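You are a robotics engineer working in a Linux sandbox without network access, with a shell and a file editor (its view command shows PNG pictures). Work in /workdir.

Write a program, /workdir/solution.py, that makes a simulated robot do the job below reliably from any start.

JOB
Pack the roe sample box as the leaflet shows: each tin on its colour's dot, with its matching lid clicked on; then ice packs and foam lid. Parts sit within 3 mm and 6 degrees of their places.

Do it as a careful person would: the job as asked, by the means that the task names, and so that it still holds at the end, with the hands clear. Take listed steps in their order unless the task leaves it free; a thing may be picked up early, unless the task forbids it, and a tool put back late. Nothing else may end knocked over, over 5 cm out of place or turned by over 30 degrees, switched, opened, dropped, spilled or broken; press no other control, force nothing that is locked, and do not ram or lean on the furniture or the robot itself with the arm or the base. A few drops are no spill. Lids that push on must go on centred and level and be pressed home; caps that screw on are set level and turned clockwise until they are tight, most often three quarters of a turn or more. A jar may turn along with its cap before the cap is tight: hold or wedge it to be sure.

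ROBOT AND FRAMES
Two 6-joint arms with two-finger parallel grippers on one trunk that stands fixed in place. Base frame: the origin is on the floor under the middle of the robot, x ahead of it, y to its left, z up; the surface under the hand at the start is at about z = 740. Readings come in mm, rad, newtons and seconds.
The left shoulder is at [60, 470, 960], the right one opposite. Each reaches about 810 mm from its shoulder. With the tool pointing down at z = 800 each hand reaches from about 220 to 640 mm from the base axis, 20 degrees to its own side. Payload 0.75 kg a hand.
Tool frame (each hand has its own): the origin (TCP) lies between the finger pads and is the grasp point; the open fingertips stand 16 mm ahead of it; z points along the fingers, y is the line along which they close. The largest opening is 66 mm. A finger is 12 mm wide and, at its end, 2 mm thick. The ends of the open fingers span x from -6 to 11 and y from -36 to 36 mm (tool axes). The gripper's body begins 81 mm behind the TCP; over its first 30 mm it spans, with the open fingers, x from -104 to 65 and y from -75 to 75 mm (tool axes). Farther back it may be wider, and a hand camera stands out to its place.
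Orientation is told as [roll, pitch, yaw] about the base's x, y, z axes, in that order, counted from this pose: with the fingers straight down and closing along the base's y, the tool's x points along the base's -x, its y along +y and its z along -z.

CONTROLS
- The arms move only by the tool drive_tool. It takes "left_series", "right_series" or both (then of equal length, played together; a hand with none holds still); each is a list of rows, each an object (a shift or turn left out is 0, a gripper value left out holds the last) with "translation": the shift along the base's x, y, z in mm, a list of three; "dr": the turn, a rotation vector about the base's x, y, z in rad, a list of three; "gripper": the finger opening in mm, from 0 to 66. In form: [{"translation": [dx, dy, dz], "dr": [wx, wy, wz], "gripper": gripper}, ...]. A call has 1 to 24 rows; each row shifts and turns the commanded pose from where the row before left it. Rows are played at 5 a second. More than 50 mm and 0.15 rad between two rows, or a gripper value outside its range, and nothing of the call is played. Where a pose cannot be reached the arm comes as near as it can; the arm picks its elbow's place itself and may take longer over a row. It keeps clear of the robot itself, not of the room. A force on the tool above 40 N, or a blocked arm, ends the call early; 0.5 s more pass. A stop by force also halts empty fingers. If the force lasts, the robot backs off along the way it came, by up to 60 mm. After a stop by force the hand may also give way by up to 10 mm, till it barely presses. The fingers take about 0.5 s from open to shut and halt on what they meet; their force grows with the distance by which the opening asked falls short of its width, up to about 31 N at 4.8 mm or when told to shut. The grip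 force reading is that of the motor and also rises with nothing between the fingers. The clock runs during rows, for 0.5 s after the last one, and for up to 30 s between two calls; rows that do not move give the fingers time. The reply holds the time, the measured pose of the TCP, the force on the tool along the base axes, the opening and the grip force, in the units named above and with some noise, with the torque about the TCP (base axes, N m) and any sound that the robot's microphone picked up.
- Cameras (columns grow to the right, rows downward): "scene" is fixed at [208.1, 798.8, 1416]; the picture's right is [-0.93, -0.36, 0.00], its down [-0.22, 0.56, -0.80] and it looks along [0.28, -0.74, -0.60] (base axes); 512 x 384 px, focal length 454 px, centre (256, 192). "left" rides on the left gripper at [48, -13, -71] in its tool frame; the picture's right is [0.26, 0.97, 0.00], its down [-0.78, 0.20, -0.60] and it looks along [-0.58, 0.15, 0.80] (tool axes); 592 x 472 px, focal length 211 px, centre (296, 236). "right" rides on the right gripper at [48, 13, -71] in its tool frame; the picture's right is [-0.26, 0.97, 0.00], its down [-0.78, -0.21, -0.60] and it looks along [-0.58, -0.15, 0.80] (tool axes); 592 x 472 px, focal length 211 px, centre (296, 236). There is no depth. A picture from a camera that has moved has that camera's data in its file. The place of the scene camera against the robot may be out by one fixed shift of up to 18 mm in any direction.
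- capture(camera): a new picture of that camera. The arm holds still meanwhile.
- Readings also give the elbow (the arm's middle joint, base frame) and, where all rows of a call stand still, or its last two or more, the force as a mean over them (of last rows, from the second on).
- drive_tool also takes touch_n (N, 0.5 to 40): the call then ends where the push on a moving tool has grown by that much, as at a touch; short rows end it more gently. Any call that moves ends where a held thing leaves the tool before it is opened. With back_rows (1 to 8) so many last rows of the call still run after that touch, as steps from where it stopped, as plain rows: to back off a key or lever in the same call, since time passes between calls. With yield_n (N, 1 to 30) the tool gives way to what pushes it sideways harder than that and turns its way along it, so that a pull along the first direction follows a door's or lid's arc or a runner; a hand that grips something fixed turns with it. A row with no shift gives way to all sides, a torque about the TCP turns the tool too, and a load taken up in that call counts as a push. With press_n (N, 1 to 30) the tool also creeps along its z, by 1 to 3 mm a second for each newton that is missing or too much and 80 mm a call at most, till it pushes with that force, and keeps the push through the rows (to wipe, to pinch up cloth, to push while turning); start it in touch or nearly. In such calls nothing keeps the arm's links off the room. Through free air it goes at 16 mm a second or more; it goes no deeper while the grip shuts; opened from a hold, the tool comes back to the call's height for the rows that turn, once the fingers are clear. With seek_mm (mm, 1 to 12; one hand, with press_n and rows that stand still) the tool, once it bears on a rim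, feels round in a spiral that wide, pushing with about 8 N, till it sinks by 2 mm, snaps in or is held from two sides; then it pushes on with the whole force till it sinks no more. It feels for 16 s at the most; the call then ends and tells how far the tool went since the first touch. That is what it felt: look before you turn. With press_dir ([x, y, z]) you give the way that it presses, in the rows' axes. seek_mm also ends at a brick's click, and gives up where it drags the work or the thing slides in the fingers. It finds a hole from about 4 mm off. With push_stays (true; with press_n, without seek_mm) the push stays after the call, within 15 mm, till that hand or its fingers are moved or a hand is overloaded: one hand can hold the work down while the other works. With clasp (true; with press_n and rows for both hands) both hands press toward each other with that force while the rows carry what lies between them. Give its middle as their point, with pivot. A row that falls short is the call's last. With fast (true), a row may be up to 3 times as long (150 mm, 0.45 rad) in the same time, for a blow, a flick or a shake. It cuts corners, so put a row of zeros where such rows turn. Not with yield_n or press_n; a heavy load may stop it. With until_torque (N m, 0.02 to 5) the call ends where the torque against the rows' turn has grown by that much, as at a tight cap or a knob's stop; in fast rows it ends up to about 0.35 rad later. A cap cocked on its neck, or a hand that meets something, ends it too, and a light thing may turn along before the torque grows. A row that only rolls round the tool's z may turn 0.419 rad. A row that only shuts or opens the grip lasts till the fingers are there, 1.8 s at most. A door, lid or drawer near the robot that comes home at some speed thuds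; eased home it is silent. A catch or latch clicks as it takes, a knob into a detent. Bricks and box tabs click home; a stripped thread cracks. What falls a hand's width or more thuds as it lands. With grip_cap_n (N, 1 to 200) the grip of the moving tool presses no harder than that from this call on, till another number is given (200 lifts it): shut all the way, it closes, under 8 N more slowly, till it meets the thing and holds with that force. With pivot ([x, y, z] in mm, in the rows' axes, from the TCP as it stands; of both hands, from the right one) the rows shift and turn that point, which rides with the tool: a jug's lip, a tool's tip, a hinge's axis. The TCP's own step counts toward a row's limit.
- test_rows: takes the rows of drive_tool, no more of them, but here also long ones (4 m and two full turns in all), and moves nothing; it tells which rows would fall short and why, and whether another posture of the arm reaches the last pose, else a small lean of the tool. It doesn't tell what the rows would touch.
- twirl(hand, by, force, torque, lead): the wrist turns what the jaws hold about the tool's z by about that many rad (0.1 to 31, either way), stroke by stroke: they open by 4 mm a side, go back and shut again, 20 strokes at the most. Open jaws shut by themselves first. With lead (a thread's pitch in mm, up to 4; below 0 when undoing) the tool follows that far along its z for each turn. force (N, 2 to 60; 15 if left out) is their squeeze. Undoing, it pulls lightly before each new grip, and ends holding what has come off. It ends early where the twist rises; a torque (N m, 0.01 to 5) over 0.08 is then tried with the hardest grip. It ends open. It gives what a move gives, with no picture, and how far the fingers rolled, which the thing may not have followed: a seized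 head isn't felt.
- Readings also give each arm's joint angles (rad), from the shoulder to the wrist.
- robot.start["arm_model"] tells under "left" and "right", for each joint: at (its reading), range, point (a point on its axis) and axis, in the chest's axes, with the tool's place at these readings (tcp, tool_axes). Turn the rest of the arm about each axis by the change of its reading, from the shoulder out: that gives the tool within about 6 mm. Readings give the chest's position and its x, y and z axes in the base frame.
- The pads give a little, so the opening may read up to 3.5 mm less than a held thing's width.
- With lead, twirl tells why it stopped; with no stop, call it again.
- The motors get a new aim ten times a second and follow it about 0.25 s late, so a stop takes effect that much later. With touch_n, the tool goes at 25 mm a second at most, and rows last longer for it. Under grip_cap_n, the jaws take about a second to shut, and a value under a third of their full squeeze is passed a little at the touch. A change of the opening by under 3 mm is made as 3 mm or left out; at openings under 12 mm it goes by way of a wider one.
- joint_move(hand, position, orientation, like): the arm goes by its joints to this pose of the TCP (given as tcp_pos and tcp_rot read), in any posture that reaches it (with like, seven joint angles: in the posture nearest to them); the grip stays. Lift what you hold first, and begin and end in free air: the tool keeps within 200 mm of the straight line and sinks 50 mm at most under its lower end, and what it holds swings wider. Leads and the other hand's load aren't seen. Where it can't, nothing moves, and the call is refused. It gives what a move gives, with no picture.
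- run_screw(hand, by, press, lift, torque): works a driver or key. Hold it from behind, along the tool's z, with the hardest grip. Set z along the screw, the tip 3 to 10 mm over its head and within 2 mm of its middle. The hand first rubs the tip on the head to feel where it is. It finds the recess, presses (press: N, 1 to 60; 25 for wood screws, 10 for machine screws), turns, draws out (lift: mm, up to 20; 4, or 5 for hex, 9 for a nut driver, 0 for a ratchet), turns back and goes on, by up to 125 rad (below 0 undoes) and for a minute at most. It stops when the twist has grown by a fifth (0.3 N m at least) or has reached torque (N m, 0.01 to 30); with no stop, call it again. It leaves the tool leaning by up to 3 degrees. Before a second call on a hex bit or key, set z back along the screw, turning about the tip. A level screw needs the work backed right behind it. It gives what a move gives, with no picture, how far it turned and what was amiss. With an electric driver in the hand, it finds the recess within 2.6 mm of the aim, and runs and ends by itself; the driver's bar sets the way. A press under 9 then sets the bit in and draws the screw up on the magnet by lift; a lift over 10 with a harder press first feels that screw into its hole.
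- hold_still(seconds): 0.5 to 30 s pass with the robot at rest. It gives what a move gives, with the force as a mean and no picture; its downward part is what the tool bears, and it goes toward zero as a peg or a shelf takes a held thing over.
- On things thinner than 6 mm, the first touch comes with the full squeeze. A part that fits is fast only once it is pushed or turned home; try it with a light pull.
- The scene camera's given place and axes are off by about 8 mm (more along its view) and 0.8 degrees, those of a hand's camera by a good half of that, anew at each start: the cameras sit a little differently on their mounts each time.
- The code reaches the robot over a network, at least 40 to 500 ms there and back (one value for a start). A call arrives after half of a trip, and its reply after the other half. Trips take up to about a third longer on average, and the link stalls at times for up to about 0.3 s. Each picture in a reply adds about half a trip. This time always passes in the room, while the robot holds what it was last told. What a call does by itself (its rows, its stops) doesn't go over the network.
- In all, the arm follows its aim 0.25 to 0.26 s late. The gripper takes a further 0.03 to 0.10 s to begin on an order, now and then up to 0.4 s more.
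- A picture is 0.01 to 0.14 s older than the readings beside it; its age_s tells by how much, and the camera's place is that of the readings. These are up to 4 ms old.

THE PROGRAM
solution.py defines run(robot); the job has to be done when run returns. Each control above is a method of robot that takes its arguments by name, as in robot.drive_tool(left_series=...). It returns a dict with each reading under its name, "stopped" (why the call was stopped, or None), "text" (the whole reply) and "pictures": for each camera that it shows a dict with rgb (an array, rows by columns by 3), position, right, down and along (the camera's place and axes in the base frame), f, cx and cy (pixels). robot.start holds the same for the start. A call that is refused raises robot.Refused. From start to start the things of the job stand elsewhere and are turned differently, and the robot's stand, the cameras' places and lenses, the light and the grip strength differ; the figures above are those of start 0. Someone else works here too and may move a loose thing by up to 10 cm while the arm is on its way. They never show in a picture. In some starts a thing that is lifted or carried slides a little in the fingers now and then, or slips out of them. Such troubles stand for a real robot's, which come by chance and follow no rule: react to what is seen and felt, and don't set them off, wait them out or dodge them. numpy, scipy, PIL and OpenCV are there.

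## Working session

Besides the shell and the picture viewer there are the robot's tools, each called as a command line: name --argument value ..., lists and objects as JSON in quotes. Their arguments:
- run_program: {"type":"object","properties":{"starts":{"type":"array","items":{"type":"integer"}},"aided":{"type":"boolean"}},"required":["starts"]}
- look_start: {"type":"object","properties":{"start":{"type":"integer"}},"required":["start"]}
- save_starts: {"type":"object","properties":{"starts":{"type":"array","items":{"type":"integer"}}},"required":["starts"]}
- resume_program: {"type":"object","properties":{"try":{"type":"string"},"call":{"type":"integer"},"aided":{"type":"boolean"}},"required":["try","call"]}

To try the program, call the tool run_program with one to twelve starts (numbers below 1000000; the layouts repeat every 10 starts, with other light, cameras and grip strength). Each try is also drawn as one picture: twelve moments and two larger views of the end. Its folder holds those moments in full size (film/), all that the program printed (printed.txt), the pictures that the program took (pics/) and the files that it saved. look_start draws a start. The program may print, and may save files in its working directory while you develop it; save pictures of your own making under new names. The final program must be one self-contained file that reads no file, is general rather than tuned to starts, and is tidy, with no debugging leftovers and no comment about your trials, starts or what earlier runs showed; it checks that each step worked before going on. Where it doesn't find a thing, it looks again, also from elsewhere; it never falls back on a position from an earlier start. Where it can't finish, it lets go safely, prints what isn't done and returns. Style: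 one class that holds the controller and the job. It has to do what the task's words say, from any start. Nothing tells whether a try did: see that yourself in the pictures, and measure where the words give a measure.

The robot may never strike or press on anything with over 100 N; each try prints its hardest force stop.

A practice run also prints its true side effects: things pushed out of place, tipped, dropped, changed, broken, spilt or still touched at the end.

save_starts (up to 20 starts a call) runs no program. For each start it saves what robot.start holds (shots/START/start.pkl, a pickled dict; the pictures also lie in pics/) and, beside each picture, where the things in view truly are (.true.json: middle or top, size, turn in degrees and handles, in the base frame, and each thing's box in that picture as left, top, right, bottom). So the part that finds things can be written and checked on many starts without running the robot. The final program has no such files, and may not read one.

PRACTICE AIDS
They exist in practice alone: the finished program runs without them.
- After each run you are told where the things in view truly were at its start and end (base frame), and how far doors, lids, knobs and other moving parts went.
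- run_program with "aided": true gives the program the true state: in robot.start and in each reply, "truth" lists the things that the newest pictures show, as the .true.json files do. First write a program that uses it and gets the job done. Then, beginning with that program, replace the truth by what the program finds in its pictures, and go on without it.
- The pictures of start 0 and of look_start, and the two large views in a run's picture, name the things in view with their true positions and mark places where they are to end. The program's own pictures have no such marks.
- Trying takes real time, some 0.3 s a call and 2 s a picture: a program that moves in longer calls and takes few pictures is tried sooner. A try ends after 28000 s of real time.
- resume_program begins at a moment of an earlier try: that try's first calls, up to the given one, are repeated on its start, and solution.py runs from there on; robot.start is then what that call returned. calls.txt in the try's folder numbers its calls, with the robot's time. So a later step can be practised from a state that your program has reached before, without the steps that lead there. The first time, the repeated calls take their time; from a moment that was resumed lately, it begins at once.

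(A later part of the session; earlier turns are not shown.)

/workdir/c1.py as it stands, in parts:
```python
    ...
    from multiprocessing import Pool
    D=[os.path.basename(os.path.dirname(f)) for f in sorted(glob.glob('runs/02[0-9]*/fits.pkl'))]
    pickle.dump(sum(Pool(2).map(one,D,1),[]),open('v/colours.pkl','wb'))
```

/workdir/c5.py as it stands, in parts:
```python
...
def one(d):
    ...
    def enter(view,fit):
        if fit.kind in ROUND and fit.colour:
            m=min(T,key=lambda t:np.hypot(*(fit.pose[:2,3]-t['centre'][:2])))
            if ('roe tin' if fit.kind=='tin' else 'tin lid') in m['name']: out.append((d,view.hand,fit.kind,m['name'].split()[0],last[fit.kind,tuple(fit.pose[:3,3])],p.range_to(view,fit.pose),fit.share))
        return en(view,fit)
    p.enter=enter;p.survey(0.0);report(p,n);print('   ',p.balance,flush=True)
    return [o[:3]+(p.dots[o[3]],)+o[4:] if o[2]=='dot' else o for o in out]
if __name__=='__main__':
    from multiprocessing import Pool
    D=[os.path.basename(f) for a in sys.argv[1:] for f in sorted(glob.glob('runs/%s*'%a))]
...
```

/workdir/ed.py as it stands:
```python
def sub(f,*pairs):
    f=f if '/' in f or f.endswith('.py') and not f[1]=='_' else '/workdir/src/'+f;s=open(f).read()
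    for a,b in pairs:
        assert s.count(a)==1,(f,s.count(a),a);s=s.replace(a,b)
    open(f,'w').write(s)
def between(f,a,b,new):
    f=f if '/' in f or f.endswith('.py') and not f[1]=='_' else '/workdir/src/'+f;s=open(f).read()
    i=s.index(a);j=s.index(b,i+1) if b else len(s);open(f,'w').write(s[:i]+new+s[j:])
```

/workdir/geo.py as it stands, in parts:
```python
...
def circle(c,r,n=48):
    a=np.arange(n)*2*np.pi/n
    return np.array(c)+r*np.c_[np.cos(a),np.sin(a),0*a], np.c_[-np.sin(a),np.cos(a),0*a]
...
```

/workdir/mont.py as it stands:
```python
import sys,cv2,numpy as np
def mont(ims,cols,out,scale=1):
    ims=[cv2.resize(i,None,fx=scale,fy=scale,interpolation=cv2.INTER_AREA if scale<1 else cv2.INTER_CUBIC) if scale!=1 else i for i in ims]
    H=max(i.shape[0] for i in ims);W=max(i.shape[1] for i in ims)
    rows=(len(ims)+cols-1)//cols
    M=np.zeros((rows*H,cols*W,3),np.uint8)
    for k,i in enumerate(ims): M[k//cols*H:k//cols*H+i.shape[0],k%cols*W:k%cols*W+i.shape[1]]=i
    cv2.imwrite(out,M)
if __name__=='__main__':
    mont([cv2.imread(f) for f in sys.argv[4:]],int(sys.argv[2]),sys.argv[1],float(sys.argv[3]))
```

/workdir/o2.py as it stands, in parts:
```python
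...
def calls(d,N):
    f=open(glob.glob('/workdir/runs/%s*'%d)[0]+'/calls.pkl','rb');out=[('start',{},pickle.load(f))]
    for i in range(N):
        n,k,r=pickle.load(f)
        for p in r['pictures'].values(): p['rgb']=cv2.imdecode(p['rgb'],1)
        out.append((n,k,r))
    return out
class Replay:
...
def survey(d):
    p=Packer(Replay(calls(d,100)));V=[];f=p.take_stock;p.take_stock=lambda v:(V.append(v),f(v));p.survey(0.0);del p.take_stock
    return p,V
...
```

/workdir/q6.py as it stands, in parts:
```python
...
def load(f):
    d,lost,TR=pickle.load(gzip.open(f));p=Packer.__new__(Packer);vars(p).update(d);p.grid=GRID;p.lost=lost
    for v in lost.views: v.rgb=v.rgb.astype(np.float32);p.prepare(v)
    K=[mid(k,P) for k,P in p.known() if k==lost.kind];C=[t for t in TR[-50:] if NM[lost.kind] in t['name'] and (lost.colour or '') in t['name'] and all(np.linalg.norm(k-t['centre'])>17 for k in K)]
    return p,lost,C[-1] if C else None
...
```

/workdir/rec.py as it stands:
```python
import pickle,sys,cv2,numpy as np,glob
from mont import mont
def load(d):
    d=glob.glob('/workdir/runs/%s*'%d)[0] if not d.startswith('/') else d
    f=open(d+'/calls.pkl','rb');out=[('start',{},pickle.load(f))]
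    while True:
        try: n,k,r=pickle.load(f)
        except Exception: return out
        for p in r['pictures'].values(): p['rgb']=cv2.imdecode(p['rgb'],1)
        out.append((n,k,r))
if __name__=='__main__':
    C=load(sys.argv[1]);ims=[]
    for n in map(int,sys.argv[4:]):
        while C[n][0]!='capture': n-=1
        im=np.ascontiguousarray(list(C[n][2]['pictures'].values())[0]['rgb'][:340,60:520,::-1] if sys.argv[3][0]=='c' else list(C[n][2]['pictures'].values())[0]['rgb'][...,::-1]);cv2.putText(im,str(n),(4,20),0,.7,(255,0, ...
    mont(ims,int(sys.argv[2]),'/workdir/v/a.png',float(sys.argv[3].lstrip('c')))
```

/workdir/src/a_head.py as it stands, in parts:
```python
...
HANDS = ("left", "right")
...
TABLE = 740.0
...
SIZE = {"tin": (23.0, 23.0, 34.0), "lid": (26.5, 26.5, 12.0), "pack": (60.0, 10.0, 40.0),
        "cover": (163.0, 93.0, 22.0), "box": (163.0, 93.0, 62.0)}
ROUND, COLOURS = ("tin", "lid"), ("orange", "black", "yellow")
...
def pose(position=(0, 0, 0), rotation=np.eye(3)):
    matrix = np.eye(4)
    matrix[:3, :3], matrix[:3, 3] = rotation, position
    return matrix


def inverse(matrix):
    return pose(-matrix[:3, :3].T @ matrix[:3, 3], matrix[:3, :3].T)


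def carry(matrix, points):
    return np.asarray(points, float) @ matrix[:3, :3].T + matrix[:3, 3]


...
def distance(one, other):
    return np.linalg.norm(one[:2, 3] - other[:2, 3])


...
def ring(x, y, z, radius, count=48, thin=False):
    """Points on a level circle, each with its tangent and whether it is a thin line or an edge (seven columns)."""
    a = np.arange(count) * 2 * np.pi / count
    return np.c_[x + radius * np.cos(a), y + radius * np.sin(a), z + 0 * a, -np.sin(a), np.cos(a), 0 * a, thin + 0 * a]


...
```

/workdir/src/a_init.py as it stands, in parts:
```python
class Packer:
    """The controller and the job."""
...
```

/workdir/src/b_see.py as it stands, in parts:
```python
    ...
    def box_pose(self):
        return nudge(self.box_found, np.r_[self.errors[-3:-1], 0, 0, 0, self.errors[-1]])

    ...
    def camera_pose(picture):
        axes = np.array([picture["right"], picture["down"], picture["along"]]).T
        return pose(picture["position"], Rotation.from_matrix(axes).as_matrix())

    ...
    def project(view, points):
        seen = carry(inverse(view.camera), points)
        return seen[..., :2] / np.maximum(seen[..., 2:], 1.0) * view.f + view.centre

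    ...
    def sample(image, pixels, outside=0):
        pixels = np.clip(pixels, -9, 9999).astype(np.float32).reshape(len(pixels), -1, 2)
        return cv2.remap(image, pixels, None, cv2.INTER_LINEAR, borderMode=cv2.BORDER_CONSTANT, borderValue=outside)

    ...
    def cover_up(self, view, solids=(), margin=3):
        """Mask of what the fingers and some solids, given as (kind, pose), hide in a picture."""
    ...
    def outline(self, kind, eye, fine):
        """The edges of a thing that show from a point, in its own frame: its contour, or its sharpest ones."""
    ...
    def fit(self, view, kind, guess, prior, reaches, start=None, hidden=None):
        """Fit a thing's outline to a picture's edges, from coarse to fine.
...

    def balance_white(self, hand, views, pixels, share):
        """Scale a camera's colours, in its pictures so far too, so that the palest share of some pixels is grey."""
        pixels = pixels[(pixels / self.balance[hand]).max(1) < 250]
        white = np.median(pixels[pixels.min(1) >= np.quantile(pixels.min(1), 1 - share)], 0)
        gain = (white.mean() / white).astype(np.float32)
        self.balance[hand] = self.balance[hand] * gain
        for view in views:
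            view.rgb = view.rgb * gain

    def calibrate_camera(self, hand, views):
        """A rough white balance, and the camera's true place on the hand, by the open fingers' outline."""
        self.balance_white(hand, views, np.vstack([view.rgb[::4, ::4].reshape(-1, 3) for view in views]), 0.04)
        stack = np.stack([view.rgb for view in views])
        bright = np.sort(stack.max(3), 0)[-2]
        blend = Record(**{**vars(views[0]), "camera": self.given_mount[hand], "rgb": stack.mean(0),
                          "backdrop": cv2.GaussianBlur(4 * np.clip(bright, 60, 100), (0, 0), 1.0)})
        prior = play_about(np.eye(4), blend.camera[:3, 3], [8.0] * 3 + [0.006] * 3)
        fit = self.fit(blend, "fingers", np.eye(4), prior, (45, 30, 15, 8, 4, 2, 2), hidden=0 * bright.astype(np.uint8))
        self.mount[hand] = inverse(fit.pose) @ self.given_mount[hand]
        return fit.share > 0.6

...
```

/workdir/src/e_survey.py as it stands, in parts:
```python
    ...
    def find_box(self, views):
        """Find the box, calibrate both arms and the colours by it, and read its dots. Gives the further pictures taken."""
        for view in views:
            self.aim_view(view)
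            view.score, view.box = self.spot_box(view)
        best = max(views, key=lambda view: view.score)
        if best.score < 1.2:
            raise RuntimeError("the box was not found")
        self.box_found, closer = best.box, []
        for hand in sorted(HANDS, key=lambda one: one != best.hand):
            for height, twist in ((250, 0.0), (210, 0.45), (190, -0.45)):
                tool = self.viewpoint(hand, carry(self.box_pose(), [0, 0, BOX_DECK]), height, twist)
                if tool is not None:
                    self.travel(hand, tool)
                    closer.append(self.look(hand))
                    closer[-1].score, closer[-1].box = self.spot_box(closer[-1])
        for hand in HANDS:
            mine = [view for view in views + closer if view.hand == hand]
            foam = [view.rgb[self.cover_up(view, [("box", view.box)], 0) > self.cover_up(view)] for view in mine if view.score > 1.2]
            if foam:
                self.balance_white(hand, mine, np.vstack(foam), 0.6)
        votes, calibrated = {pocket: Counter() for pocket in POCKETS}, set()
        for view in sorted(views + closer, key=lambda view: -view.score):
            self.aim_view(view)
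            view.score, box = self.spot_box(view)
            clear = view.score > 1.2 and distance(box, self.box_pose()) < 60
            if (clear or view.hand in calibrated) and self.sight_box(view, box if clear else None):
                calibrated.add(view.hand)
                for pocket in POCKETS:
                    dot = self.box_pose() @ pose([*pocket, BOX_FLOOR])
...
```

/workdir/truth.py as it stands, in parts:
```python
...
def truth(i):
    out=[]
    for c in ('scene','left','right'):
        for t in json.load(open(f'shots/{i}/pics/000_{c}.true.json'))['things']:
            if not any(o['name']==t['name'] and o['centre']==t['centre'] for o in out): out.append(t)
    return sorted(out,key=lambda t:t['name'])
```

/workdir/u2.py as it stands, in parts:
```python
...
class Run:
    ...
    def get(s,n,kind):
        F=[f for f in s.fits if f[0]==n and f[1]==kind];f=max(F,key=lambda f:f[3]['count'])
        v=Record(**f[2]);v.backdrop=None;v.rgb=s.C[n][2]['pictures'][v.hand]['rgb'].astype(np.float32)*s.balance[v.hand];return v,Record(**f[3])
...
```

```bash
cd /workdir && export OMP_NUM_THREADS=1 && cat > c6.py <<'E'
from o2 import *
ims=[]
for d in sys.argv[1:]:
    p=Packer(Replay(calls(d,100)));bw=p.balance_white;cnt=[0]
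    def f(hand,views,pixels,share):
        if share>.1:
            for v in views:
                if v.score>1.2 and hand=='left':
                    m=p.cover_up(v,[('box',v.box)],0)>p.cover_up(v);im=np.ascontiguousarray(np.clip(v.rgb[...,::-1],0,255).astype(np.uint8));m8=m.astype(np.uint8);im[cv2.dilate(m8,np.ones((5,5)))>m8]=(255,0,255)
                    cv2.putText(im,'%s %.1f'%(d,v.score),(4,30),0,1,(255,0,255),2);ims.append(im);print(d,v.score,distance(v.box,p.box_pose()),m.sum(),np.median(v.rgb[m]/p.balance[hand],0),((v.rgb[m]/p.balance[hand]).max(1)<250).mean())
            raise StopIteration
        bw(hand,views,pixels,share)
    p.balance_white=f
    try: p.survey(0.0)
    except StopIteration: pass
mont(ims[:16],4,'v/a.png',.5)
E
python3 c6.py 021_start29 023_start44
```

```text
021_start29 1.5181172 160.0781059358212 4275 [210. 200. 176.] 1.0
021_start29 1.5755823 612.7040476445378 45240 [122. 148. 133.] 1.0
021_start29 1.6631497 17.67766952966369 6861 [189. 178. 161.] 0.95015303891561
021_start29 3.2781441 23.717082451262844 7825 [196. 183. 164.] 0.9978274760383387
021_start29 1.3545018 339.00589965367857 47947 [105. 138. 124.] 0.9938473731411768
021_start29 2.730117 34.8209706929603 21595 [222. 208. 188.] 0.8134290344987266
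021_start29 1.8840283 417.7693741767101 53184 [85. 82. 74.] 1.0
021_start29 1.8210064 553.0144663568938 31016 [ 93. 123.  91.] 1.0
021_start29 2.037257 25.739075352467502 32006 [218. 207. 188.] 0.9998750234331063
021_start29 1.4131577 768.6392196603033 11014 [189. 202. 137.] 1.0
021_start29 1.4793887 513.4016458875059 44809 [116. 149. 135.] 0.9902251779776384
021_start29 1.7264903 568.754120864192 53068 [124. 161. 147.] 0.9564897866887767
021_start29 1.6719908 632.0848439885266 42192 [118. 151. 136.] 0.9850208570345089
021_start29 1.2840078 690.1132153494816 55171 [132. 165. 147.] 0.99996374907107
021_start29 4.9420156 31.81980515339464 35124 [215. 202. 184.] 0.9993451770868922
021_start29 4.8536124 32.01562118716424 45509 [223. 213. 194.] 0.9368037091564306
021_start29 4.334332 26.575364531836623 49531 [212. 199. 180.] 0.9998182956128485
023_start44 1.3277751 383.81310556050585 3711 [85. 83. 69.] 1.0
023_start44 1.2721196 496.09096948039684 2660 [145. 160. 122.] 0.9984962406015038
023_start44 1.3727604 37.16517186829626 12850 [207. 198. 183.] 0.8656031128404669
023_start44 1.5060065 526.806416058119 6384 [112. 120. 107.] 0.9536340852130326
023_start44 1.4871352 653.6101666895948 7050 [118. 133. 119.] 0.9872340425531915
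023_start44 1.4246011 770.0730484830643 19537 [108. 147. 117.] 0.9836208220299943
023_start44 1.4115589 753.6992105608178 23323 [112. 150. 129.] 0.9663851134073661
023_start44 1.7614505 769.8782371258458 27276 [135. 155. 137.] 0.9988268074497727
023_start44 1.4826922 831.0385069297331 28609 [167. 180. 136.] 1.0
023_start44 4.4400644 0.0 29086 [212. 203. 188.] 0.7757340301175824
023_start44 2.540878 12.5 36350 [194. 188. 175.] 0.9437964236588721
023_start44 2.4431136 23.04886114323222 24683 [197. 187. 172.] 0.9059271563424219
```

```bash
cd /workdir && export OMP_NUM_THREADS=1 && cat > c7.py <<'E'
from o2 import *
import os
def one(d):
    C=calls(d,80);s=d[9:]
    for h in HANDS:
        V=[c[2]['pictures'][h]['rgb'] for c in C if c[0]=='capture' and c[1]['camera']==h]
        P=np.vstack([v[::4,::4].reshape(-1,3) for v in V[:15]]).astype(np.float32);P=P[P.max(1)<250]
        for k in (0,2,4):
            q=P.min(1)-k*abs(P@[.5,-1,.5]);w=np.median(P[q>np.quantile(q,.97)],0);s+=' %s'%(w.mean()/w*100).round().astype(int)
        s+=' |'
    return s
from multiprocessing import Pool
D=[os.path.basename(f) for a in sys.argv[1:] for f in sorted(glob.glob('runs/%s*'%a))]
for s in Pool(2).map(one,D,1): print(s)
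E
python3 c7.py 021 022 023 024
```

```text
20 [ 97 100 104] [ 97 100 104] [ 97 100 104] | [ 95 100 105] [ 95 100 105] [ 96 100 105] |
21 [ 95  97 109] [ 95  98 108] [ 95  98 108] | [ 96  99 106] [ 96  99 105] [ 96  99 104] |
22 [ 99 100 101] [ 99 100 101] [ 98 100 101] | [101 100  99] [101 100  99] [101 100  99] |
23 [ 93  98 110] [ 93  98 110] [ 93  98 110] | [ 94  99 108] [ 94  99 108] [ 94  99 108] |
24 [ 98  97 105] [ 98  98 104] [ 98  98 104] | [ 95  99 108] [ 95  99 107] [ 95 100 106] |
25 [ 91  98 114] [ 91  98 114] [ 91  98 114] | [101  97 102] [101  97 102] [101  97 101] |
26 [ 92  98 112] [ 92  98 112] [ 92  98 112] | [ 89 100 115] [ 89 100 115] [ 89 100 115] |
27 [ 95 100 106] [ 95 100 106] [ 95 100 106] | [ 96 100 105] [ 96 100 105] [ 96 100 105] |
28 [ 90  99 114] [ 90  99 114] [ 90  99 114] | [ 93  98 110] [ 93  99 110] [ 93  99 109] |
29 [ 96  97 107] [ 96  98 106] [ 96  98 106] | [ 96  98 107] [ 96  98 107] [ 96  98 107] |
30 [100  99 101] [100  99 101] [100  99 101] | [ 99 100 102] [ 99 100 101] [ 99 100 101] |
31 [ 94  99 108] [ 94  99 108] [ 94  99 108] | [ 94  99 109] [ 94  99 108] [ 94  99 108] |
32 [ 94  99 108] [ 94  99 108] [ 94  99 107] | [ 99  99 102] [ 99 100 101] [ 99 100 101] |
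33 [ 94  99 108] [ 94  99 108] [ 94 100 107] | [ 95  99 107] [ 94  99 108] [ 95 100 106] |
34 [ 97 100 104] [ 97 100 104] [ 97 100 104] | [ 94 101 106] [ 94 101 106] [ 94 100 107] |
37 [ 95  99 107] [ 95 100 106] [ 95 100 106] | [ 96  99 106] [ 96  99 105] [ 96  99 105] |
40 [ 95  99 106] [ 95  99 106] [ 95  99 106] | [ 96  99 106] [ 96  99 106] [ 96  99 106] |
41 [ 97 100 103] [ 97 100 103] [ 97 100 103] | [ 95 101 105] [ 95 101 105] [ 94 101 105] |
42 [ 95 100 106] [ 95 100 106] [ 95 100 106] | [ 94  99 108] [ 94  99 107] [ 94  99 107] |
43 [ 95  98 107] [ 95  99 107] [ 95  99 107] | [ 93  99 110] [ 93  99 110] [ 93  99 109] |
44 [ 96  96 110] [ 95  98 108] [ 95  98 108] | [ 95  99 108] [ 95  98 108] [ 95  99 107] |
45 [102  98 101] [101  98 100] [101  98 100] | [ 96 100 104] [ 97 100 104] [ 97 100 104] |
46 [ 98 100 102] [ 98 100 102] [ 98 100 102] | [ 97 100 102] [ 97 101 102] [ 97 101 102] |
47 [ 96  97 108] [ 96  97 108] [ 96  98 107] | [ 88  99 118] [ 88  99 117] [ 88  99 117] |
48 [ 93 100 107] [ 93 101 107] [ 94 100 107] | [ 97 100 103] [ 97 100 103] [ 98 100 103] |
49 [ 94  94 114] [ 93 101 108] [ 93 101 107] | [ 95 100 105] [ 95 100 106] [ 95 100 105] |
50 [ 94  98 109] [ 94  98 109] [ 94  98 109] | [ 95  98 108] [ 95  98 108] [ 95  98 108] |
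51 [ 93  98 110] [ 93  99 110] [ 93  99 110] | [ 95  99 107] [ 95  99 107] [ 95  99 107] |
```

```bash
cd /workdir && export OMP_NUM_THREADS=1 && cat > /tmp/e.py <<'E'
from ed import *
between('b_see.py','    def balance_white(','        stack = np.stack([view.rgb for view in views])','''    def calibrate_camera(self, hand, views):
        """White balance, by what is brightest and least green, and the camera's true place, by the open fingers' outline."""
        pixels = np.vstack([view.rgb[::4, ::4].reshape(-1, 3) for view in views])
        pixels = pixels[pixels.max(1) < 250]
        whiteness = pixels.min(1) - 4 * abs(pixels @ [0.5, -1, 0.5])
        white = np.median(pixels[whiteness > np.percentile(whiteness, 97)], 0)
        gain = (white.mean() / white).astype(np.float32)
        self.balance[hand] = self.balance[hand] * gain
        for view in views:
            view.rgb = view.rgb * gain
''')
sub('e_survey.py',
('''        """Find the box, calibrate both arms and the colours by it, and read its dots. Gives the further pictures taken."""''','''        """Find the box, calibrate both arms by it and read its dots. Gives the further pictures taken."""'''),
('''        for hand in HANDS:
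            mine = [view for view in views + closer if view.hand == hand]
            foam = [view.rgb[self.cover_up(view, [("box", view.box)], 0) > self.cover_up(view)] for view in mine if view.score > 1.2]
            if foam:
                self.balance_white(hand, mine, np.vstack(foam), 0.6)
''',''))
E
PYTHONPATH=/workdir python3 /tmp/e.py; cat ed.py; sed -n '/def calibrate_camera/,/return fit.share/p' src/b_see.py
python3 - <<'E'
s=open('/workdir/c5.py').read()
s=s.replace("""        return en(view,fit)
""","""        m=min(T,key=lambda t:np.hypot(*(fit.pose[:2,3]-t['centre'][:2])))
        if np.hypot(*(fit.pose[:2,3]-m['centre'][:2]))>45:
            u=p.project(view,fit.pose[:3,3]+[0,0,17]);A=np.array([[3,0,100-3*u[0]],[0,3,100-3*u[1]]]);cr=cv2.warpAffine(np.clip(view.rgb[...,::-1],0,255).astype(np.uint8),A,(200,200),flags=cv2.INTER_CUBIC)
            for a,g in zip(fit.pixels,fit.good): cv2.circle(cr,tuple(((a-u)*3+100).round().astype(int).tolist()),1,(0,200,0) if g else (255,0,255),-1)
            cv2.putText(cr,'%d %s %.2f %d,%d'%(n,fit.kind,fit.share,*fit.pose[:2,3]),(3,14),0,.45,(0,255,255),1);cv2.imwrite('v/junk_%d_%d.png'%(n,len(out)),cr)
        return en(view,fit)
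""")
open('/workdir/c5.py','w').write(s)
E
rm -f v/junk_*; (timeout 1500 python3 c5.py 021 022 023 024 > v/c5.txt 2>&1 &) ; sleep 560; sed 's/array(//g; s/, dtype=float32)//g' v/c5.txt | grep -v "^    " | cut -c1-250
```

```text
def sub(f,*pairs):
    f=f if '/' in f or f.endswith('.py') and not f[1]=='_' else '/workdir/src/'+f;s=open(f).read()
    for a,b in pairs:
        assert s.count(a)==1,(f,s.count(a),a);s=s.replace(a,b)
    open(f,'w').write(s)
def between(f,a,b,new):
    f=f if '/' in f or f.endswith('.py') and not f[1]=='_' else '/workdir/src/'+f;s=open(f).read()
    i=s.index(a);j=s.index(b,i+1) if b else len(s);open(f,'w').write(s[:i]+new+s[j:])
    def calibrate_camera(self, hand, views):
        """White balance, by what is brightest and least green, and the camera's true place, by the open fingers' outline."""
        pixels = np.vstack([view.rgb[::4, ::4].reshape(-1, 3) for view in views])
        pixels = pixels[pixels.max(1) < 250]
        whiteness = pixels.min(1) - 4 * abs(pixels @ [0.5, -1, 0.5])
        white = np.median(pixels[whiteness > np.percentile(whiteness, 97)], 0)
        gain = (white.mean() / white).astype(np.float32)
        self.balance[hand] = self.balance[hand] * gain
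        for view in views:
            view.rgb = view.rgb * gain
        stack = np.stack([view.rgb for view in views])
        bright = np.sort(stack.max(3), 0)[-2]
        blend = Record(**{**vars(views[0]), "camera": self.given_mount[hand], "rgb": stack.mean(0),
                          "backdrop": cv2.GaussianBlur(4 * np.clip(bright, 60, 100), (0, 0), 1.0)})
        prior = play_about(np.eye(4), blend.camera[:3, 3], [8.0] * 3 + [0.006] * 3)
        fit = self.fit(blend, "fingers", np.eye(4), prior, (45, 30, 15, 8, 4, 2, 2), hidden=0 * bright.astype(np.uint8))
        self.mount[hand] = inverse(fit.pose) @ self.given_mount[hand]
        return fit.share > 0.6
21 17  l1 l2 t2 l1 l2 t4 t2 t2 t1 t2 l1 l1 p2/-0 [BAD black roe tin [676. -27.] w0.005 near black roe tin 164] p1/-0 [BAD black roe tin [ 301. -547.] w0.003 near foam box lid 151] c0/-0 MISSING []
20 15  l1 t1 t1 t3 l1 t2 l0 l3 t0 p1/0 l1 t3 l1 p3/1 c0/0 MISSING []
22 17  t4 t1 l1 t4 t2 t1 l1 l1 l2 t2 l1 p1/0 l2 p1/0 [BAD black roe tin [ 565. -366.] w0.004 near foam box lid 154] [BAD black roe tin [ 627. -459.] w0.005 near foam box lid 150] c1/-0 MISSING []
23 15  l1 t0 t1 t1 t1 t2 l1 l1 l1 l2 l2 p1/-1 p0/0 t1 c2/1 MISSING []
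24 15  t1 t2 t1 t1 l2 l2 l2 t1 l0 l1 l1 p2/-1 t2 p5/0 c6/0 MISSING []
25 15  t1 t1 t1 t1 t0 l1 t4 l1 l2 l1 l4 l1 p1/-1 p1/-1 c0/0 MISSING []
26 16  t1 l3 l1 t2 t1 l1 t0 t1 l1 p2/-1 l2 t1 l2 p3/-0 [BAD black roe tin [754. 126.] w0.008 near yellow tin lid 130] c0/-0 MISSING []
27 15  l1 t1 t1 l1 t1 l1 t2 t1 t2 l1 l1 p2/0 l1 p1/0 c4/0 MISSING []
28 15  t4 t1 t1 l2 l1 t1 l1 l2 l0 t3 p1/-0 p0/-0 t3 l1 c0/-0 MISSING []
29 15  t2 t1 l2 t2 t1 t2 l0 l1 l1 l1 t2 l2 p1/1 p1/0 c0/0 MISSING []
30 15  l2 t1 t2 t2 l1 l3 t4 l3 t0 p1/0 l1 t2 l1 p1/-0 c1/0 MISSING []
31 17  l2 l1 t0 l2 t3 l1 t2 t2 t1 p0/-1 l1 l1 t1 p0/0 [BAD black roe tin [ 302. -546.] w0.005 near foam box lid 150] [BAD yellow roe tin [ 836. -654.] w0.005 near foam box lid 395] c1/-0 MISSING []
32 15  t3 t2 l1 l1 t1 t1 l1 t1 l1 t1 l2 l2 p1/0 p2/0 c1/-0 MISSING []
33 16  t1 t1 t0 t1 t2 l1 l1 l1 l1 l1 l1 p1/-1 p0/0 t3 [BAD black roe tin [ 692. -102.] w0.005 near small ice pack 128] c4/0 MISSING []
34 16  t1 t1 l2 t0 t1 l1 l2 t1 l0 l1 l1 p1/0 t3 p4/0 [BAD black roe tin [ 727. -191.] w0.005 near black roe tin 103] c6/0 MISSING []
37 15  l1 t2 t2 l0 t2 t2 t3 l1 t3 l1 l1 l2 p1/0 p2/-0 c3/0 MISSING []
40 16  t0 l2 l1 t1 t0 t2 p1/0 l2 l2 t0 [BAD black roe tin [717.  40.] w0.004 near black roe tin 169] l1 l1 p1/1 t2 c0/0 MISSING []
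41 15  l4 [BAD yellow tin lid [727. 247.] w0.100 near orange tin lid 6] t5 t5 t3 t1 l7 t4 l2 l2 l2 t0 p2/0 p0/-1 c1/-0 MISSING [('orange tin lid', [727.0, 253.0])]
42 16  t3 l1 t1 t1 t0 t2 l1 l1 l0 t2 l2 l3 p1/0 p1/1 [BAD black roe tin [786.  55.] w0.004 near black roe tin 207] c1/-0 MISSING []
43 15  l2 t2 t1 t2 t1 t1 l1 l1 l2 p1/0 l1 l1 p2/-1 t0 c2/0 MISSING []
44 15  t1 t2 t0 t3 l1 l1 l2 t1 l0 l2 l0 p1/0 t2 p4/1 c18/0 MISSING []
45 15  l1 t1 t1 t1 t1 t1 t2 l1 l2 l1 l1 p1/-1 l4 p1/-1 c0/-0 MISSING []
46 15  t3 l1 t1 l2 t3 l2 t0 t1 l1 p0/-1 l2 l2 t1 p1/-0 c0/-0 MISSING []
47 15  t1 l1 t2 t0 l1 l1 l1 t2 t1 t3 l2 p0/0 p1/0 l1 c3/0 MISSING []
48 15  t2 t2 t1 l1 t0 l0 l1 l2 l1 [BAD orange roe tin [411. 355.] w0.006 near orange roe tin 27] p2/-0 p1/0 t2 l1 c1/-0 MISSING [('orange roe tin', [421.0, 380.0])]
49 15  t1 t1 l1 t2 t1 t5 l0 l3 l1 t2 l1 l1 p1/1 p1/0 c2/-0 MISSING []
50 15  l4 t3 t2 t2 l3 t5 l2 l4 p2/0 t0 l2 t2 l2 p1/1 c1/0 MISSING []
51 15  l2 t1 l2 l1 l2 t5 t2 t1 t2 t2 l0 p1/-0 l1 p0/0 c0/-0 MISSING []
```

```bash
cd /workdir && export OMP_NUM_THREADS=1 && cat > c8.py <<'E'
import pickle,numpy as np,glob,cv2
from mont import mont
np.set_printoptions(suppress=True,linewidth=200,precision=2)
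A=pickle.load(open('v/colours2.pkl','rb'))
def hue(c): r,g,b=c+4;return (g-b)/(r-b),(r-b)/r
for k in ('tin','lid','dot'):
    for c in ('orange','yellow','black'):
        H=np.array([hue(a[4]) for a in A if a[2:4]==(k,c)]);print(k,c,len(H),'hue',np.percentile(H[:,0],[0,1,5,50,95,99,100]),'sat',np.percentile(H[:,1],[0,1,5,50,95,99,100]))
for a in A:
    h,s=hue(a[4])
    if a[2]=='lid' and (a[3]=='orange' and h>.53 or a[3]=='yellow' and h<.72 or a[3]!='black' and s<.3): print(a[:4],a[4].round(),'%.2f %.2f r%.1f sh%.2f'%(h,s,a[5],a[6]))
mont([cv2.imread(f) for f in sorted(glob.glob('v/junk_*'))][:30],6,'v/a.png',1)
E
python3 c8.py | head -60
```

```text
tin orange 589 hue [0.18 0.22 0.24 0.27 0.3  0.48 0.82] sat [0.52 0.63 0.72 0.79 0.86 0.88 0.9 ]
tin yellow 536 hue [0.49 0.52 0.54 0.56 0.58 0.59 0.77] sat [0.34 0.38 0.44 0.51 0.54 0.56 0.57]
tin black 550 hue [-141.75   -5.31   -0.86    0.54    1.54    4.07  164.5 ] sat [-0.06 -0.05 -0.03  0.03  0.09  0.11  0.13]
lid orange 577 hue [-5.33  0.34  0.37  0.42  0.52  0.65  3.81] sat [-0.09  0.16  0.34  0.71  0.83  0.85  0.89]
lid yellow 478 hue [0.75 0.77 0.79 0.83 0.96 1.06 1.9 ] sat [0.03 0.15 0.34 0.72 0.79 0.81 0.84]
lid black 518 hue [-76.24  -5.11  -0.79   0.69   2.57  13.86 152.61] sat [-0.13 -0.1  -0.08 -0.02  0.06  0.08  0.1 ]
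dot orange 547 hue [0.33 0.35 0.35 0.36 0.38 0.4  0.45] sat [0.69 0.72 0.73 0.76 0.78 0.78 0.79]
dot yellow 456 hue [0.76 0.77 0.77 0.79 0.8  0.8  0.81] sat [0.66 0.68 0.69 0.71 0.74 0.74 0.75]
dot black 540 hue [-261.33   -9.09   -1.85    0.9     2.69    8.14   72.99] sat [-0.09 -0.08 -0.07 -0.02  0.05  0.07  0.08]
('021_start20', 'left', 'lid', 'yellow') [243. 232. 180.] 0.84 0.26 r3.2 sh0.82
('021_start20', 'right', 'lid', 'yellow') [232. 222. 171.] 0.84 0.26 r3.0 sh0.86
('021_start21', 'left', 'lid', 'orange') [241. 218. 199.] 0.45 0.17 r4.1 sh0.91
('021_start23', 'left', 'lid', 'orange') [236. 237. 236.] -5.33 -0.00 r3.6 sh0.82
('021_start23', 'left', 'lid', 'orange') [231. 239. 253.] 0.64 -0.09 r3.9 sh0.81
('021_start24', 'right', 'lid', 'yellow') [226. 219. 167.] 0.88 0.26 r3.0 sh0.92
('021_start25', 'left', 'lid', 'orange') [231. 205. 178.] 0.52 0.23 r5.4 sh0.77
('021_start25', 'left', 'lid', 'yellow') [232. 232. 172.] 1.00 0.26 r3.5 sh0.71
('021_start25', 'left', 'lid', 'orange') [232. 197. 173.] 0.41 0.25 r3.1 sh0.97
('021_start25', 'left', 'lid', 'yellow') [232. 243. 196.] 1.32 0.15 r3.9 sh0.77
('021_start26', 'left', 'lid', 'orange') [234. 215. 197.] 0.49 0.16 r3.1 sh0.77
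('021_start26', 'left', 'lid', 'orange') [224. 208. 191.] 0.50 0.15 r3.0 sh0.98
('021_start26', 'left', 'lid', 'orange') [224. 203. 186.] 0.44 0.16 r3.3 sh0.91
('021_start26', 'right', 'lid', 'orange') [225. 224. 194.] 0.98 0.13 r4.1 sh0.85
('021_start27', 'left', 'lid', 'orange') [229. 199. 177.] 0.42 0.23 r3.1 sh0.97
('021_start27', 'left', 'lid', 'yellow') [242. 234. 176.] 0.88 0.27 r4.3 sh0.75
('022_start30', 'left', 'lid', 'yellow') [235. 224. 179.] 0.80 0.23 r3.3 sh0.65
('022_start32', 'left', 'lid', 'yellow') [234. 227. 185.] 0.85 0.21 r4.6 sh0.63
('022_start32', 'left', 'lid', 'orange') [240. 216. 194.] 0.48 0.19 r3.8 sh0.87
('022_start33', 'left', 'lid', 'orange') [220. 215. 211.] 0.43 0.04 r3.9 sh0.87
('022_start34', 'right', 'lid', 'yellow') [232. 222. 164.] 0.86 0.29 r3.0 sh0.97
('022_start37', 'left', 'lid', 'yellow') [195. 191. 147.] 0.90 0.24 r3.7 sh0.67
('022_start37', 'left', 'lid', 'orange') [189. 165. 143.] 0.47 0.24 r3.1 sh1.00
('023_start40', 'left', 'lid', 'yellow') [242. 245. 207.] 1.08 0.14 r3.0 sh0.77
('023_start40', 'left', 'lid', 'yellow') [229. 227. 177.] 0.97 0.22 r3.1 sh0.71
('023_start40', 'right', 'lid', 'yellow') [244. 251. 231.] 1.53 0.05 r3.0 sh0.76
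('023_start41', 'left', 'lid', 'orange') [246. 206. 120.] 0.68 0.50 r4.7 sh0.93
('023_start41', 'left', 'lid', 'orange') [245. 216. 126.] 0.75 0.48 r5.5 sh0.84
('023_start41', 'left', 'lid', 'orange') [246. 193. 123.] 0.57 0.49 r4.2 sh0.97
('023_start41', 'left', 'lid', 'orange') [245. 192. 100.] 0.63 0.58 r4.8 sh0.89
('023_start41', 'left', 'lid', 'orange') [245. 183.  88.] 0.61 0.63 r4.3 sh0.92
('023_start41', 'left', 'lid', 'orange') [247. 194.  85.] 0.67 0.65 r4.2 sh0.98
('023_start41', 'left', 'lid', 'orange') [247. 175.  72.] 0.59 0.70 r3.5 sh0.94
('023_start41', 'left', 'lid', 'orange') [245. 193. 104.] 0.63 0.57 r4.9 sh0.76
('023_start41', 'left', 'lid', 'orange') [247. 194. 107.] 0.63 0.56 r5.9 sh0.85
('023_start41', 'left', 'lid', 'orange') [245. 182. 105.] 0.55 0.56 r4.5 sh0.84
('023_start41', 'left', 'lid', 'orange') [245. 175.  78.] 0.58 0.67 r4.3 sh0.87
('023_start41', 'left', 'lid', 'orange') [245. 206. 112.] 0.71 0.53 r4.9 sh0.79
('023_start41', 'left', 'lid', 'orange') [245. 185.  98.] 0.59 0.59 r4.1 sh0.92
('023_start41', 'left', 'lid', 'orange') [247. 162.  50.] 0.57 0.79 r4.2 sh0.97
('023_start41', 'left', 'lid', 'orange') [246. 195. 105.] 0.64 0.56 r3.6 sh0.97
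('023_start42', 'left', 'lid', 'yellow') [242. 243. 189.] 1.01 0.21 r3.0 sh0.83
('023_start42', 'left', 'lid', 'orange') [240. 201. 172.] 0.42 0.28 r3.0 sh0.87
('023_start42', 'left', 'lid', 'orange') [238. 216. 199.] 0.44 0.16 r3.7 sh1.00
('023_start42', 'right', 'lid', 'orange') [238. 218. 192.] 0.57 0.19 r3.9 sh0.89
('023_start43', 'left', 'lid', 'orange') [241. 203. 173.] 0.44 0.28 r3.6 sh0.99
('023_start43', 'left', 'lid', 'orange') [240. 241. 239.] 3.81 0.00 r3.8 sh0.85
('023_start43', 'right', 'lid', 'orange') [232. 168.  80.] 0.58 0.65 r5.9 sh0.93
('023_start43', 'right', 'lid', 'orange') [233. 170.  88.] 0.57 0.61 r4.2 sh0.91
('023_start43', 'right', 'lid', 'orange') [231. 169.  83.] 0.58 0.63 r6.0 sh0.91
('023_start44', 'left', 'lid', 'yellow') [242. 233. 181.] 0.86 0.25 r3.0 sh0.78
```

View /workdir/v/a.png

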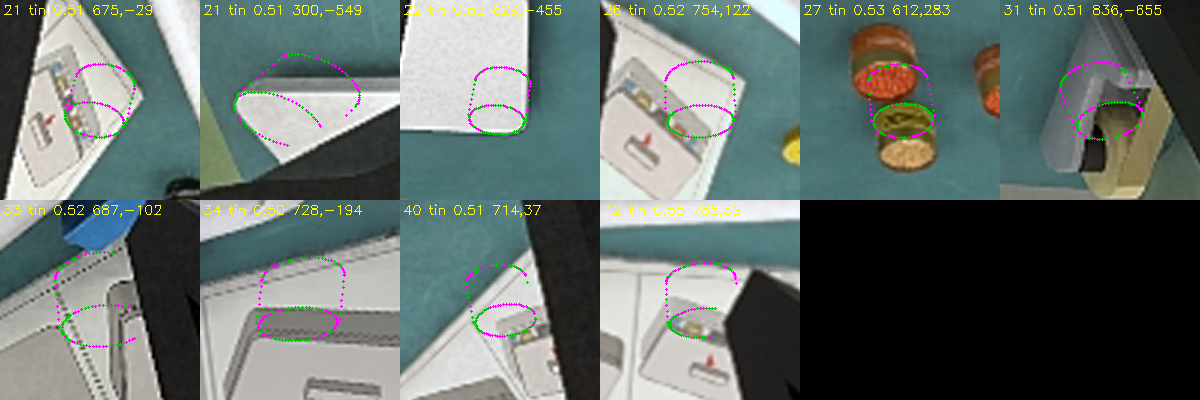

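```bash
cd /workdir && export OMP_NUM_THREADS=1 && cat > c9.py <<'E'
# crops and pixel sets of all lid sightings (survey and approach), with truth
from u2 import *
import os
def one(d):
    n=int(d.split('start')[1]);R=Run(d);T=truth(n%10);out=[];p=R.p;caps={}
    for i,c in enumerate(R.C):
        if c[0]=='capture':
            h=c[1]['camera'];pic=c[2]['pictures'][h];caps[tuple((p.camera_pose(pic)@inverse(p.given_mount[h]))[:3,3].round(1))]=i
    bal={}
    for h in HANDS:
        V=[c[2]['pictures'][h]['rgb'] for c in R.C if c[0]=='capture' and c[1]['camera']==h];P=np.vstack([v[::4,::4].reshape(-1,3) for v in V[:15]]).astype(np.float32);P=P[P.max(1)<250]
        q=P.min(1)-4*abs(P@[.5,-1,.5]);w=np.median(P[q>np.quantile(q,.97)],0);bal[h]=w.mean()/w
    seen=set()
    for f in sorted((f for f in R.fits if f[1] in ROUND and f[3]['share']>0.7 and f[3]['shown']>0.6 and abs(f[3]['pose'][2,3]-TABLE)<4),key=lambda f:-f[3]['count']):
        i=caps.get(tuple(f[2]['read'][:3,3].round(1)));P=f[3]['pose']
        if i is None: continue
        m=min(T,key=lambda t:np.hypot(*(P[:2,3]-t['centre'][:2])))
        if ('roe tin' if f[1]=='tin' else 'tin lid') not in m['name'] or np.hypot(*(P[:2,3]-m['centre'][:2]))>14 or (i,id(m)) in seen or f[1]=='tin' and i>80: continue
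        seen.add((i,id(m)));v=Record(**f[2]);v.rgb=R.C[i][2]['pictures'][v.hand]['rgb'].astype(np.float32);H=p.cover_up(v)
        def S(pts): px=p.project(v,carry(P,pts));return p.sample(v.rgb,px)[:,0][p.sample(H,px,1)[:,0]==0]
        top=S(np.vstack([ring(0,0,SIZE[f[1]][2],s*16,24)[:,:3] for s in (.3,.6,.8,1)]));e=carry(inverse(P),v.camera[:3,3]);sk=ring(0,0,6,26,72)[:,:3];skirt=S(sk[np.argsort(-sk@e)[:24]])
        u=p.project(v,P[:3,3]+[0,0,8]);z=np.linalg.norm(e)/130;cr=cv2.warpAffine(R.C[i][2]['pictures'][v.hand]['rgb'][...,::-1],np.array([[z,0,60-z*u[0]],[0,z,60-z*u[1]]]),(120,120),flags=cv2.INTER_CUBIC)
        if len(top)>=20: out.append(dict(run=d,call=i,hand=v.hand,kind=f[1],colour=m['name'].split()[0],id=T.index(m),top=top,skirt=skirt,range=np.linalg.norm(e),bal=bal[v.hand],crop=cr))
    return out
if __name__=='__main__':
    from multiprocessing import Pool
    D=[os.path.basename(os.path.dirname(f)) for f in sorted(glob.glob('runs/02[0-9]*/fits.pkl'))]
    pickle.dump(sum(Pool(2).map(one,D,1),[]),open('v/colours3.pkl','wb'))
E
python3 c9.py; cat > c10.py <<'E'
import pickle,numpy as np,glob,cv2
from mont import mont
np.set_printoptions(suppress=True,linewidth=200,precision=2)
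A=pickle.load(open('v/colours3.pkl','rb'))
for a in A:
    a['raw']=np.median(a['top'],0);r,g,b=a['raw']*a['bal']+4;a['h']=(g-b)/(r-b+1e-6);a['s']=(r-b)/r;a['r']=r
if __name__=='__main__':
  for k in ('tin','lid'):
    for c in ('orange','yellow','black'):
        for name,t in (('clip',lambda a:a['raw'][0]>=248),('free',lambda a:a['raw'][0]<248)):
            B=[a for a in A if (a['kind'],a['colour'])==(k,c) and t(a) and (c=='black' or a['s']>.3)]
            if B: print(k,c,name,len(B),*((x,np.percentile([a[x] for a in B],[0,1,5,50,95,99,100])) for x in ('sr' if c=='black' else 'h')))
        B=[a for a in A if (a['kind'],a['colour'])==(k,c) and a['s']<=.3 and c!='black']
        if B: print('   pale',len(B),'min r',min(a['r'] for a in B))
  B=sorted([a for a in A if (a['kind'],a['colour'])==('lid','orange') and a['s']>.3],key=lambda a:-a['h'])[:20]+sorted([a for a in A if (a['kind'],a['colour'])==('lid','black')],key=lambda a:-a['r'])[:10]+[a for a in A if a['run'].endswith('41') and (a['kind'],a['colour'],a['hand'])==('lid','yellow','left')][:10]
  for a in B: cv2.putText(a['crop'],'%s %.2f %d'%(a['run'][-2:],a['h'],a['range']),(2,12),0,.4,(255,0,255),1)
  mont([a['crop'] for a in B],10,'v/a.png',1)
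E
python3 c10.py | sed 's/array(//g'
```

```text
tin orange clip 15 ('h', [0.26, 0.26, 0.26, 0.28, 0.33, 0.33, 0.33]))
tin orange free 556 ('h', [0.22, 0.23, 0.25, 0.27, 0.3 , 0.31, 0.32]))
tin yellow clip 3 ('h', [0.57, 0.57, 0.57, 0.59, 0.69, 0.69, 0.7 ]))
tin yellow free 430 ('h', [0.5 , 0.53, 0.54, 0.56, 0.58, 0.58, 0.59]))
tin black free 499 ('s', [-0.06, -0.05, -0.03,  0.03,  0.08,  0.11,  0.14])) ('r', [ 24.82,  27.87,  32.18,  42.44,  56.39,  70.66, 101.64]))
lid orange clip 318 ('h', [0.34, 0.36, 0.38, 0.44, 0.57, 0.67, 0.75]))
lid orange free 849 ('h', [0.32, 0.34, 0.37, 0.42, 0.44, 0.46, 0.81]))
   pale 40 min r 184.70074
lid yellow clip 185 ('h', [0.75, 0.8 , 0.82, 0.86, 1.  , 1.05, 1.07]))
lid yellow free 809 ('h', [0.76, 0.77, 0.79, 0.82, 0.85, 0.87, 0.97]))
   pale 25 min r 214.27895
lid black clip 3 ('s', [-0.05, -0.04,  0.02,  0.73,  0.77,  0.78,  0.78])) ('r', [247.65, 247.71, 247.94, 250.57, 251.61, 251.7 , 251.72]))
lid black free 1042 ('s', [-0.16, -0.09, -0.07, -0.01,  0.06,  0.77,  0.8 ])) ('r', [ 32.58,  39.  ,  42.69,  63.35, 168.57, 212.51, 241.91]))
```

View /workdir/v/a.png

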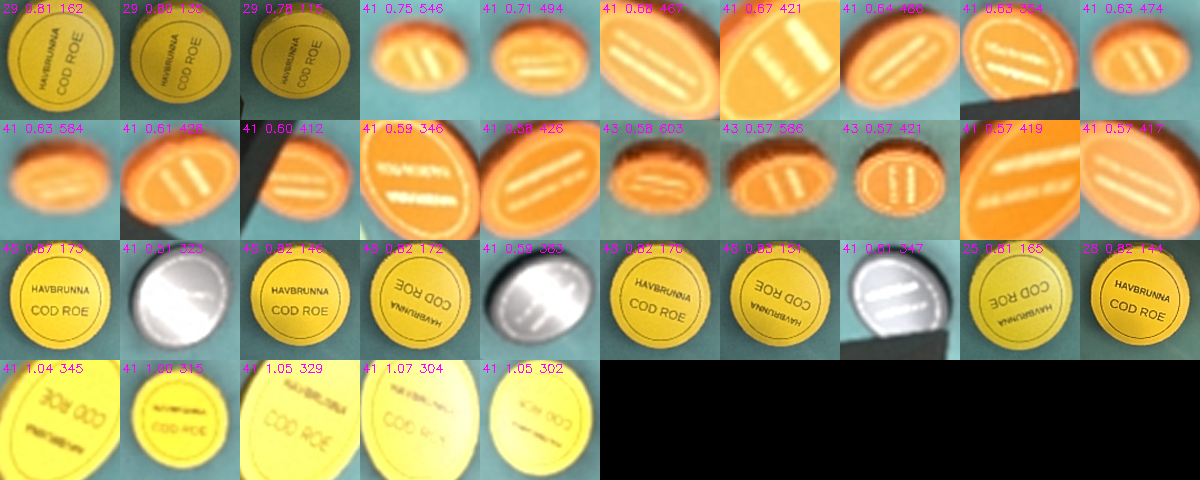

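```bash
cd /workdir && export OMP_NUM_THREADS=1 && cat > c11.py <<'E'
from c10 import *
for q in (50,30,20):
  for a in A:
    r,g,b=np.percentile(a['top'],q,axis=0)*a['bal']+4;a['h']=(g-b)/(r-b+1e-6);a['s']=(r-b)/r;a['r']=r
  print(q)
  for k in ('tin','lid'):
    for c in ('orange','yellow','black'):
        B=[a for a in A if (a['kind'],a['colour'])==(k,c) and (a['s']>.3)==(c!='black') and not(c=='orange' and a['call']>90 and a['h']>.75)]
        print('  ',k,c,len(B),*(np.percentile([a[x] for a in B],[0,1,5,50,95,99,100]) for x in ('sr' if c=='black' else 'hs')),'pale',np.sort([a['r'] for a in A if (a['kind'],a['colour'])==(k,c) and a['s']<=.3 and c!='black'])[:3])
E
python3 c11.py
```

```text
50
   tin orange 571 [0.22 0.23 0.25 0.27 0.3  0.31 0.33] [0.68 0.7  0.73 0.79 0.86 0.88 0.9 ] pale []
   tin yellow 433 [0.5  0.53 0.54 0.56 0.58 0.59 0.7 ] [0.34 0.41 0.47 0.51 0.55 0.56 0.57] pale []
   tin black 499 [-0.06 -0.05 -0.03  0.03  0.08  0.11  0.14] [ 24.82  27.87  32.18  42.44  56.39  70.66 101.64] pale []
   lid orange 1164 [0.32 0.34 0.38 0.42 0.47 0.58 0.75] [0.32 0.35 0.49 0.75 0.85 0.89 0.9 ] pale [184.7  193.14 193.28]
   lid yellow 994 [0.75 0.78 0.79 0.82 0.89 1.   1.07] [0.3  0.34 0.46 0.75 0.8  0.81 0.84] pale [214.28 226.75 227.95]
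   lid black 1027 [-0.16 -0.09 -0.07 -0.01  0.05  0.08  0.11] [ 32.58  38.95  42.63  63.13 155.97 199.25 250.57] pale []
30
   tin orange 571 [0.22 0.24 0.25 0.27 0.3  0.31 0.32] [0.71 0.72 0.74 0.82 0.9  0.92 0.93] pale []
   tin yellow 433 [0.51 0.53 0.54 0.56 0.58 0.58 0.66] [0.39 0.45 0.48 0.53 0.57 0.59 0.61] pale []
   tin black 499 [-0.07 -0.04 -0.03  0.04  0.11  0.14  0.2 ] [20.78 23.02 27.02 39.39 52.2  66.41 80.61] pale []
   lid orange 1189 [0.3  0.34 0.38 0.43 0.48 0.57 0.71] [0.3  0.36 0.49 0.79 0.87 0.91 0.94] pale [222.78 224.81 226.38]
   lid yellow 1012 [0.76 0.78 0.8  0.82 0.89 0.97 1.05] [0.32 0.35 0.47 0.76 0.81 0.83 0.86] pale [225.8  235.1  238.89]
   lid black 1027 [-0.16 -0.11 -0.08 -0.02  0.04  0.07  0.13] [ 29.54  35.32  39.43  55.41 137.15 175.64 229.96] pale []
20
   tin orange 571 [0.22 0.24 0.25 0.27 0.3  0.31 0.33] [0.71 0.73 0.75 0.83 0.92 0.94 0.95] pale []
   tin yellow 433 [0.5  0.53 0.54 0.56 0.58 0.59 0.61] [0.4  0.46 0.49 0.54 0.58 0.61 0.66] pale []
   tin black 499 [-0.08 -0.06 -0.04  0.05  0.14  0.18  0.24] [18.79 20.64 25.21 37.59 49.76 62.95 68.81] pale []
   lid orange 1193 [0.31 0.35 0.38 0.44 0.48 0.57 0.72] [0.31 0.4  0.52 0.8  0.88 0.92 0.96] pale [222.34 225.14 226.05]
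   lid yellow 1015 [0.77 0.78 0.8  0.82 0.88 0.93 1.04] [0.31 0.37 0.48 0.76 0.82 0.84 0.88] pale [233.48 242.63 247.44]
   lid black 1027 [-0.16 -0.11 -0.08 -0.02  0.04  0.07  0.13] [ 28.4   34.36  38.12  53.1  126.47 167.37 213.1 ] pale []
```

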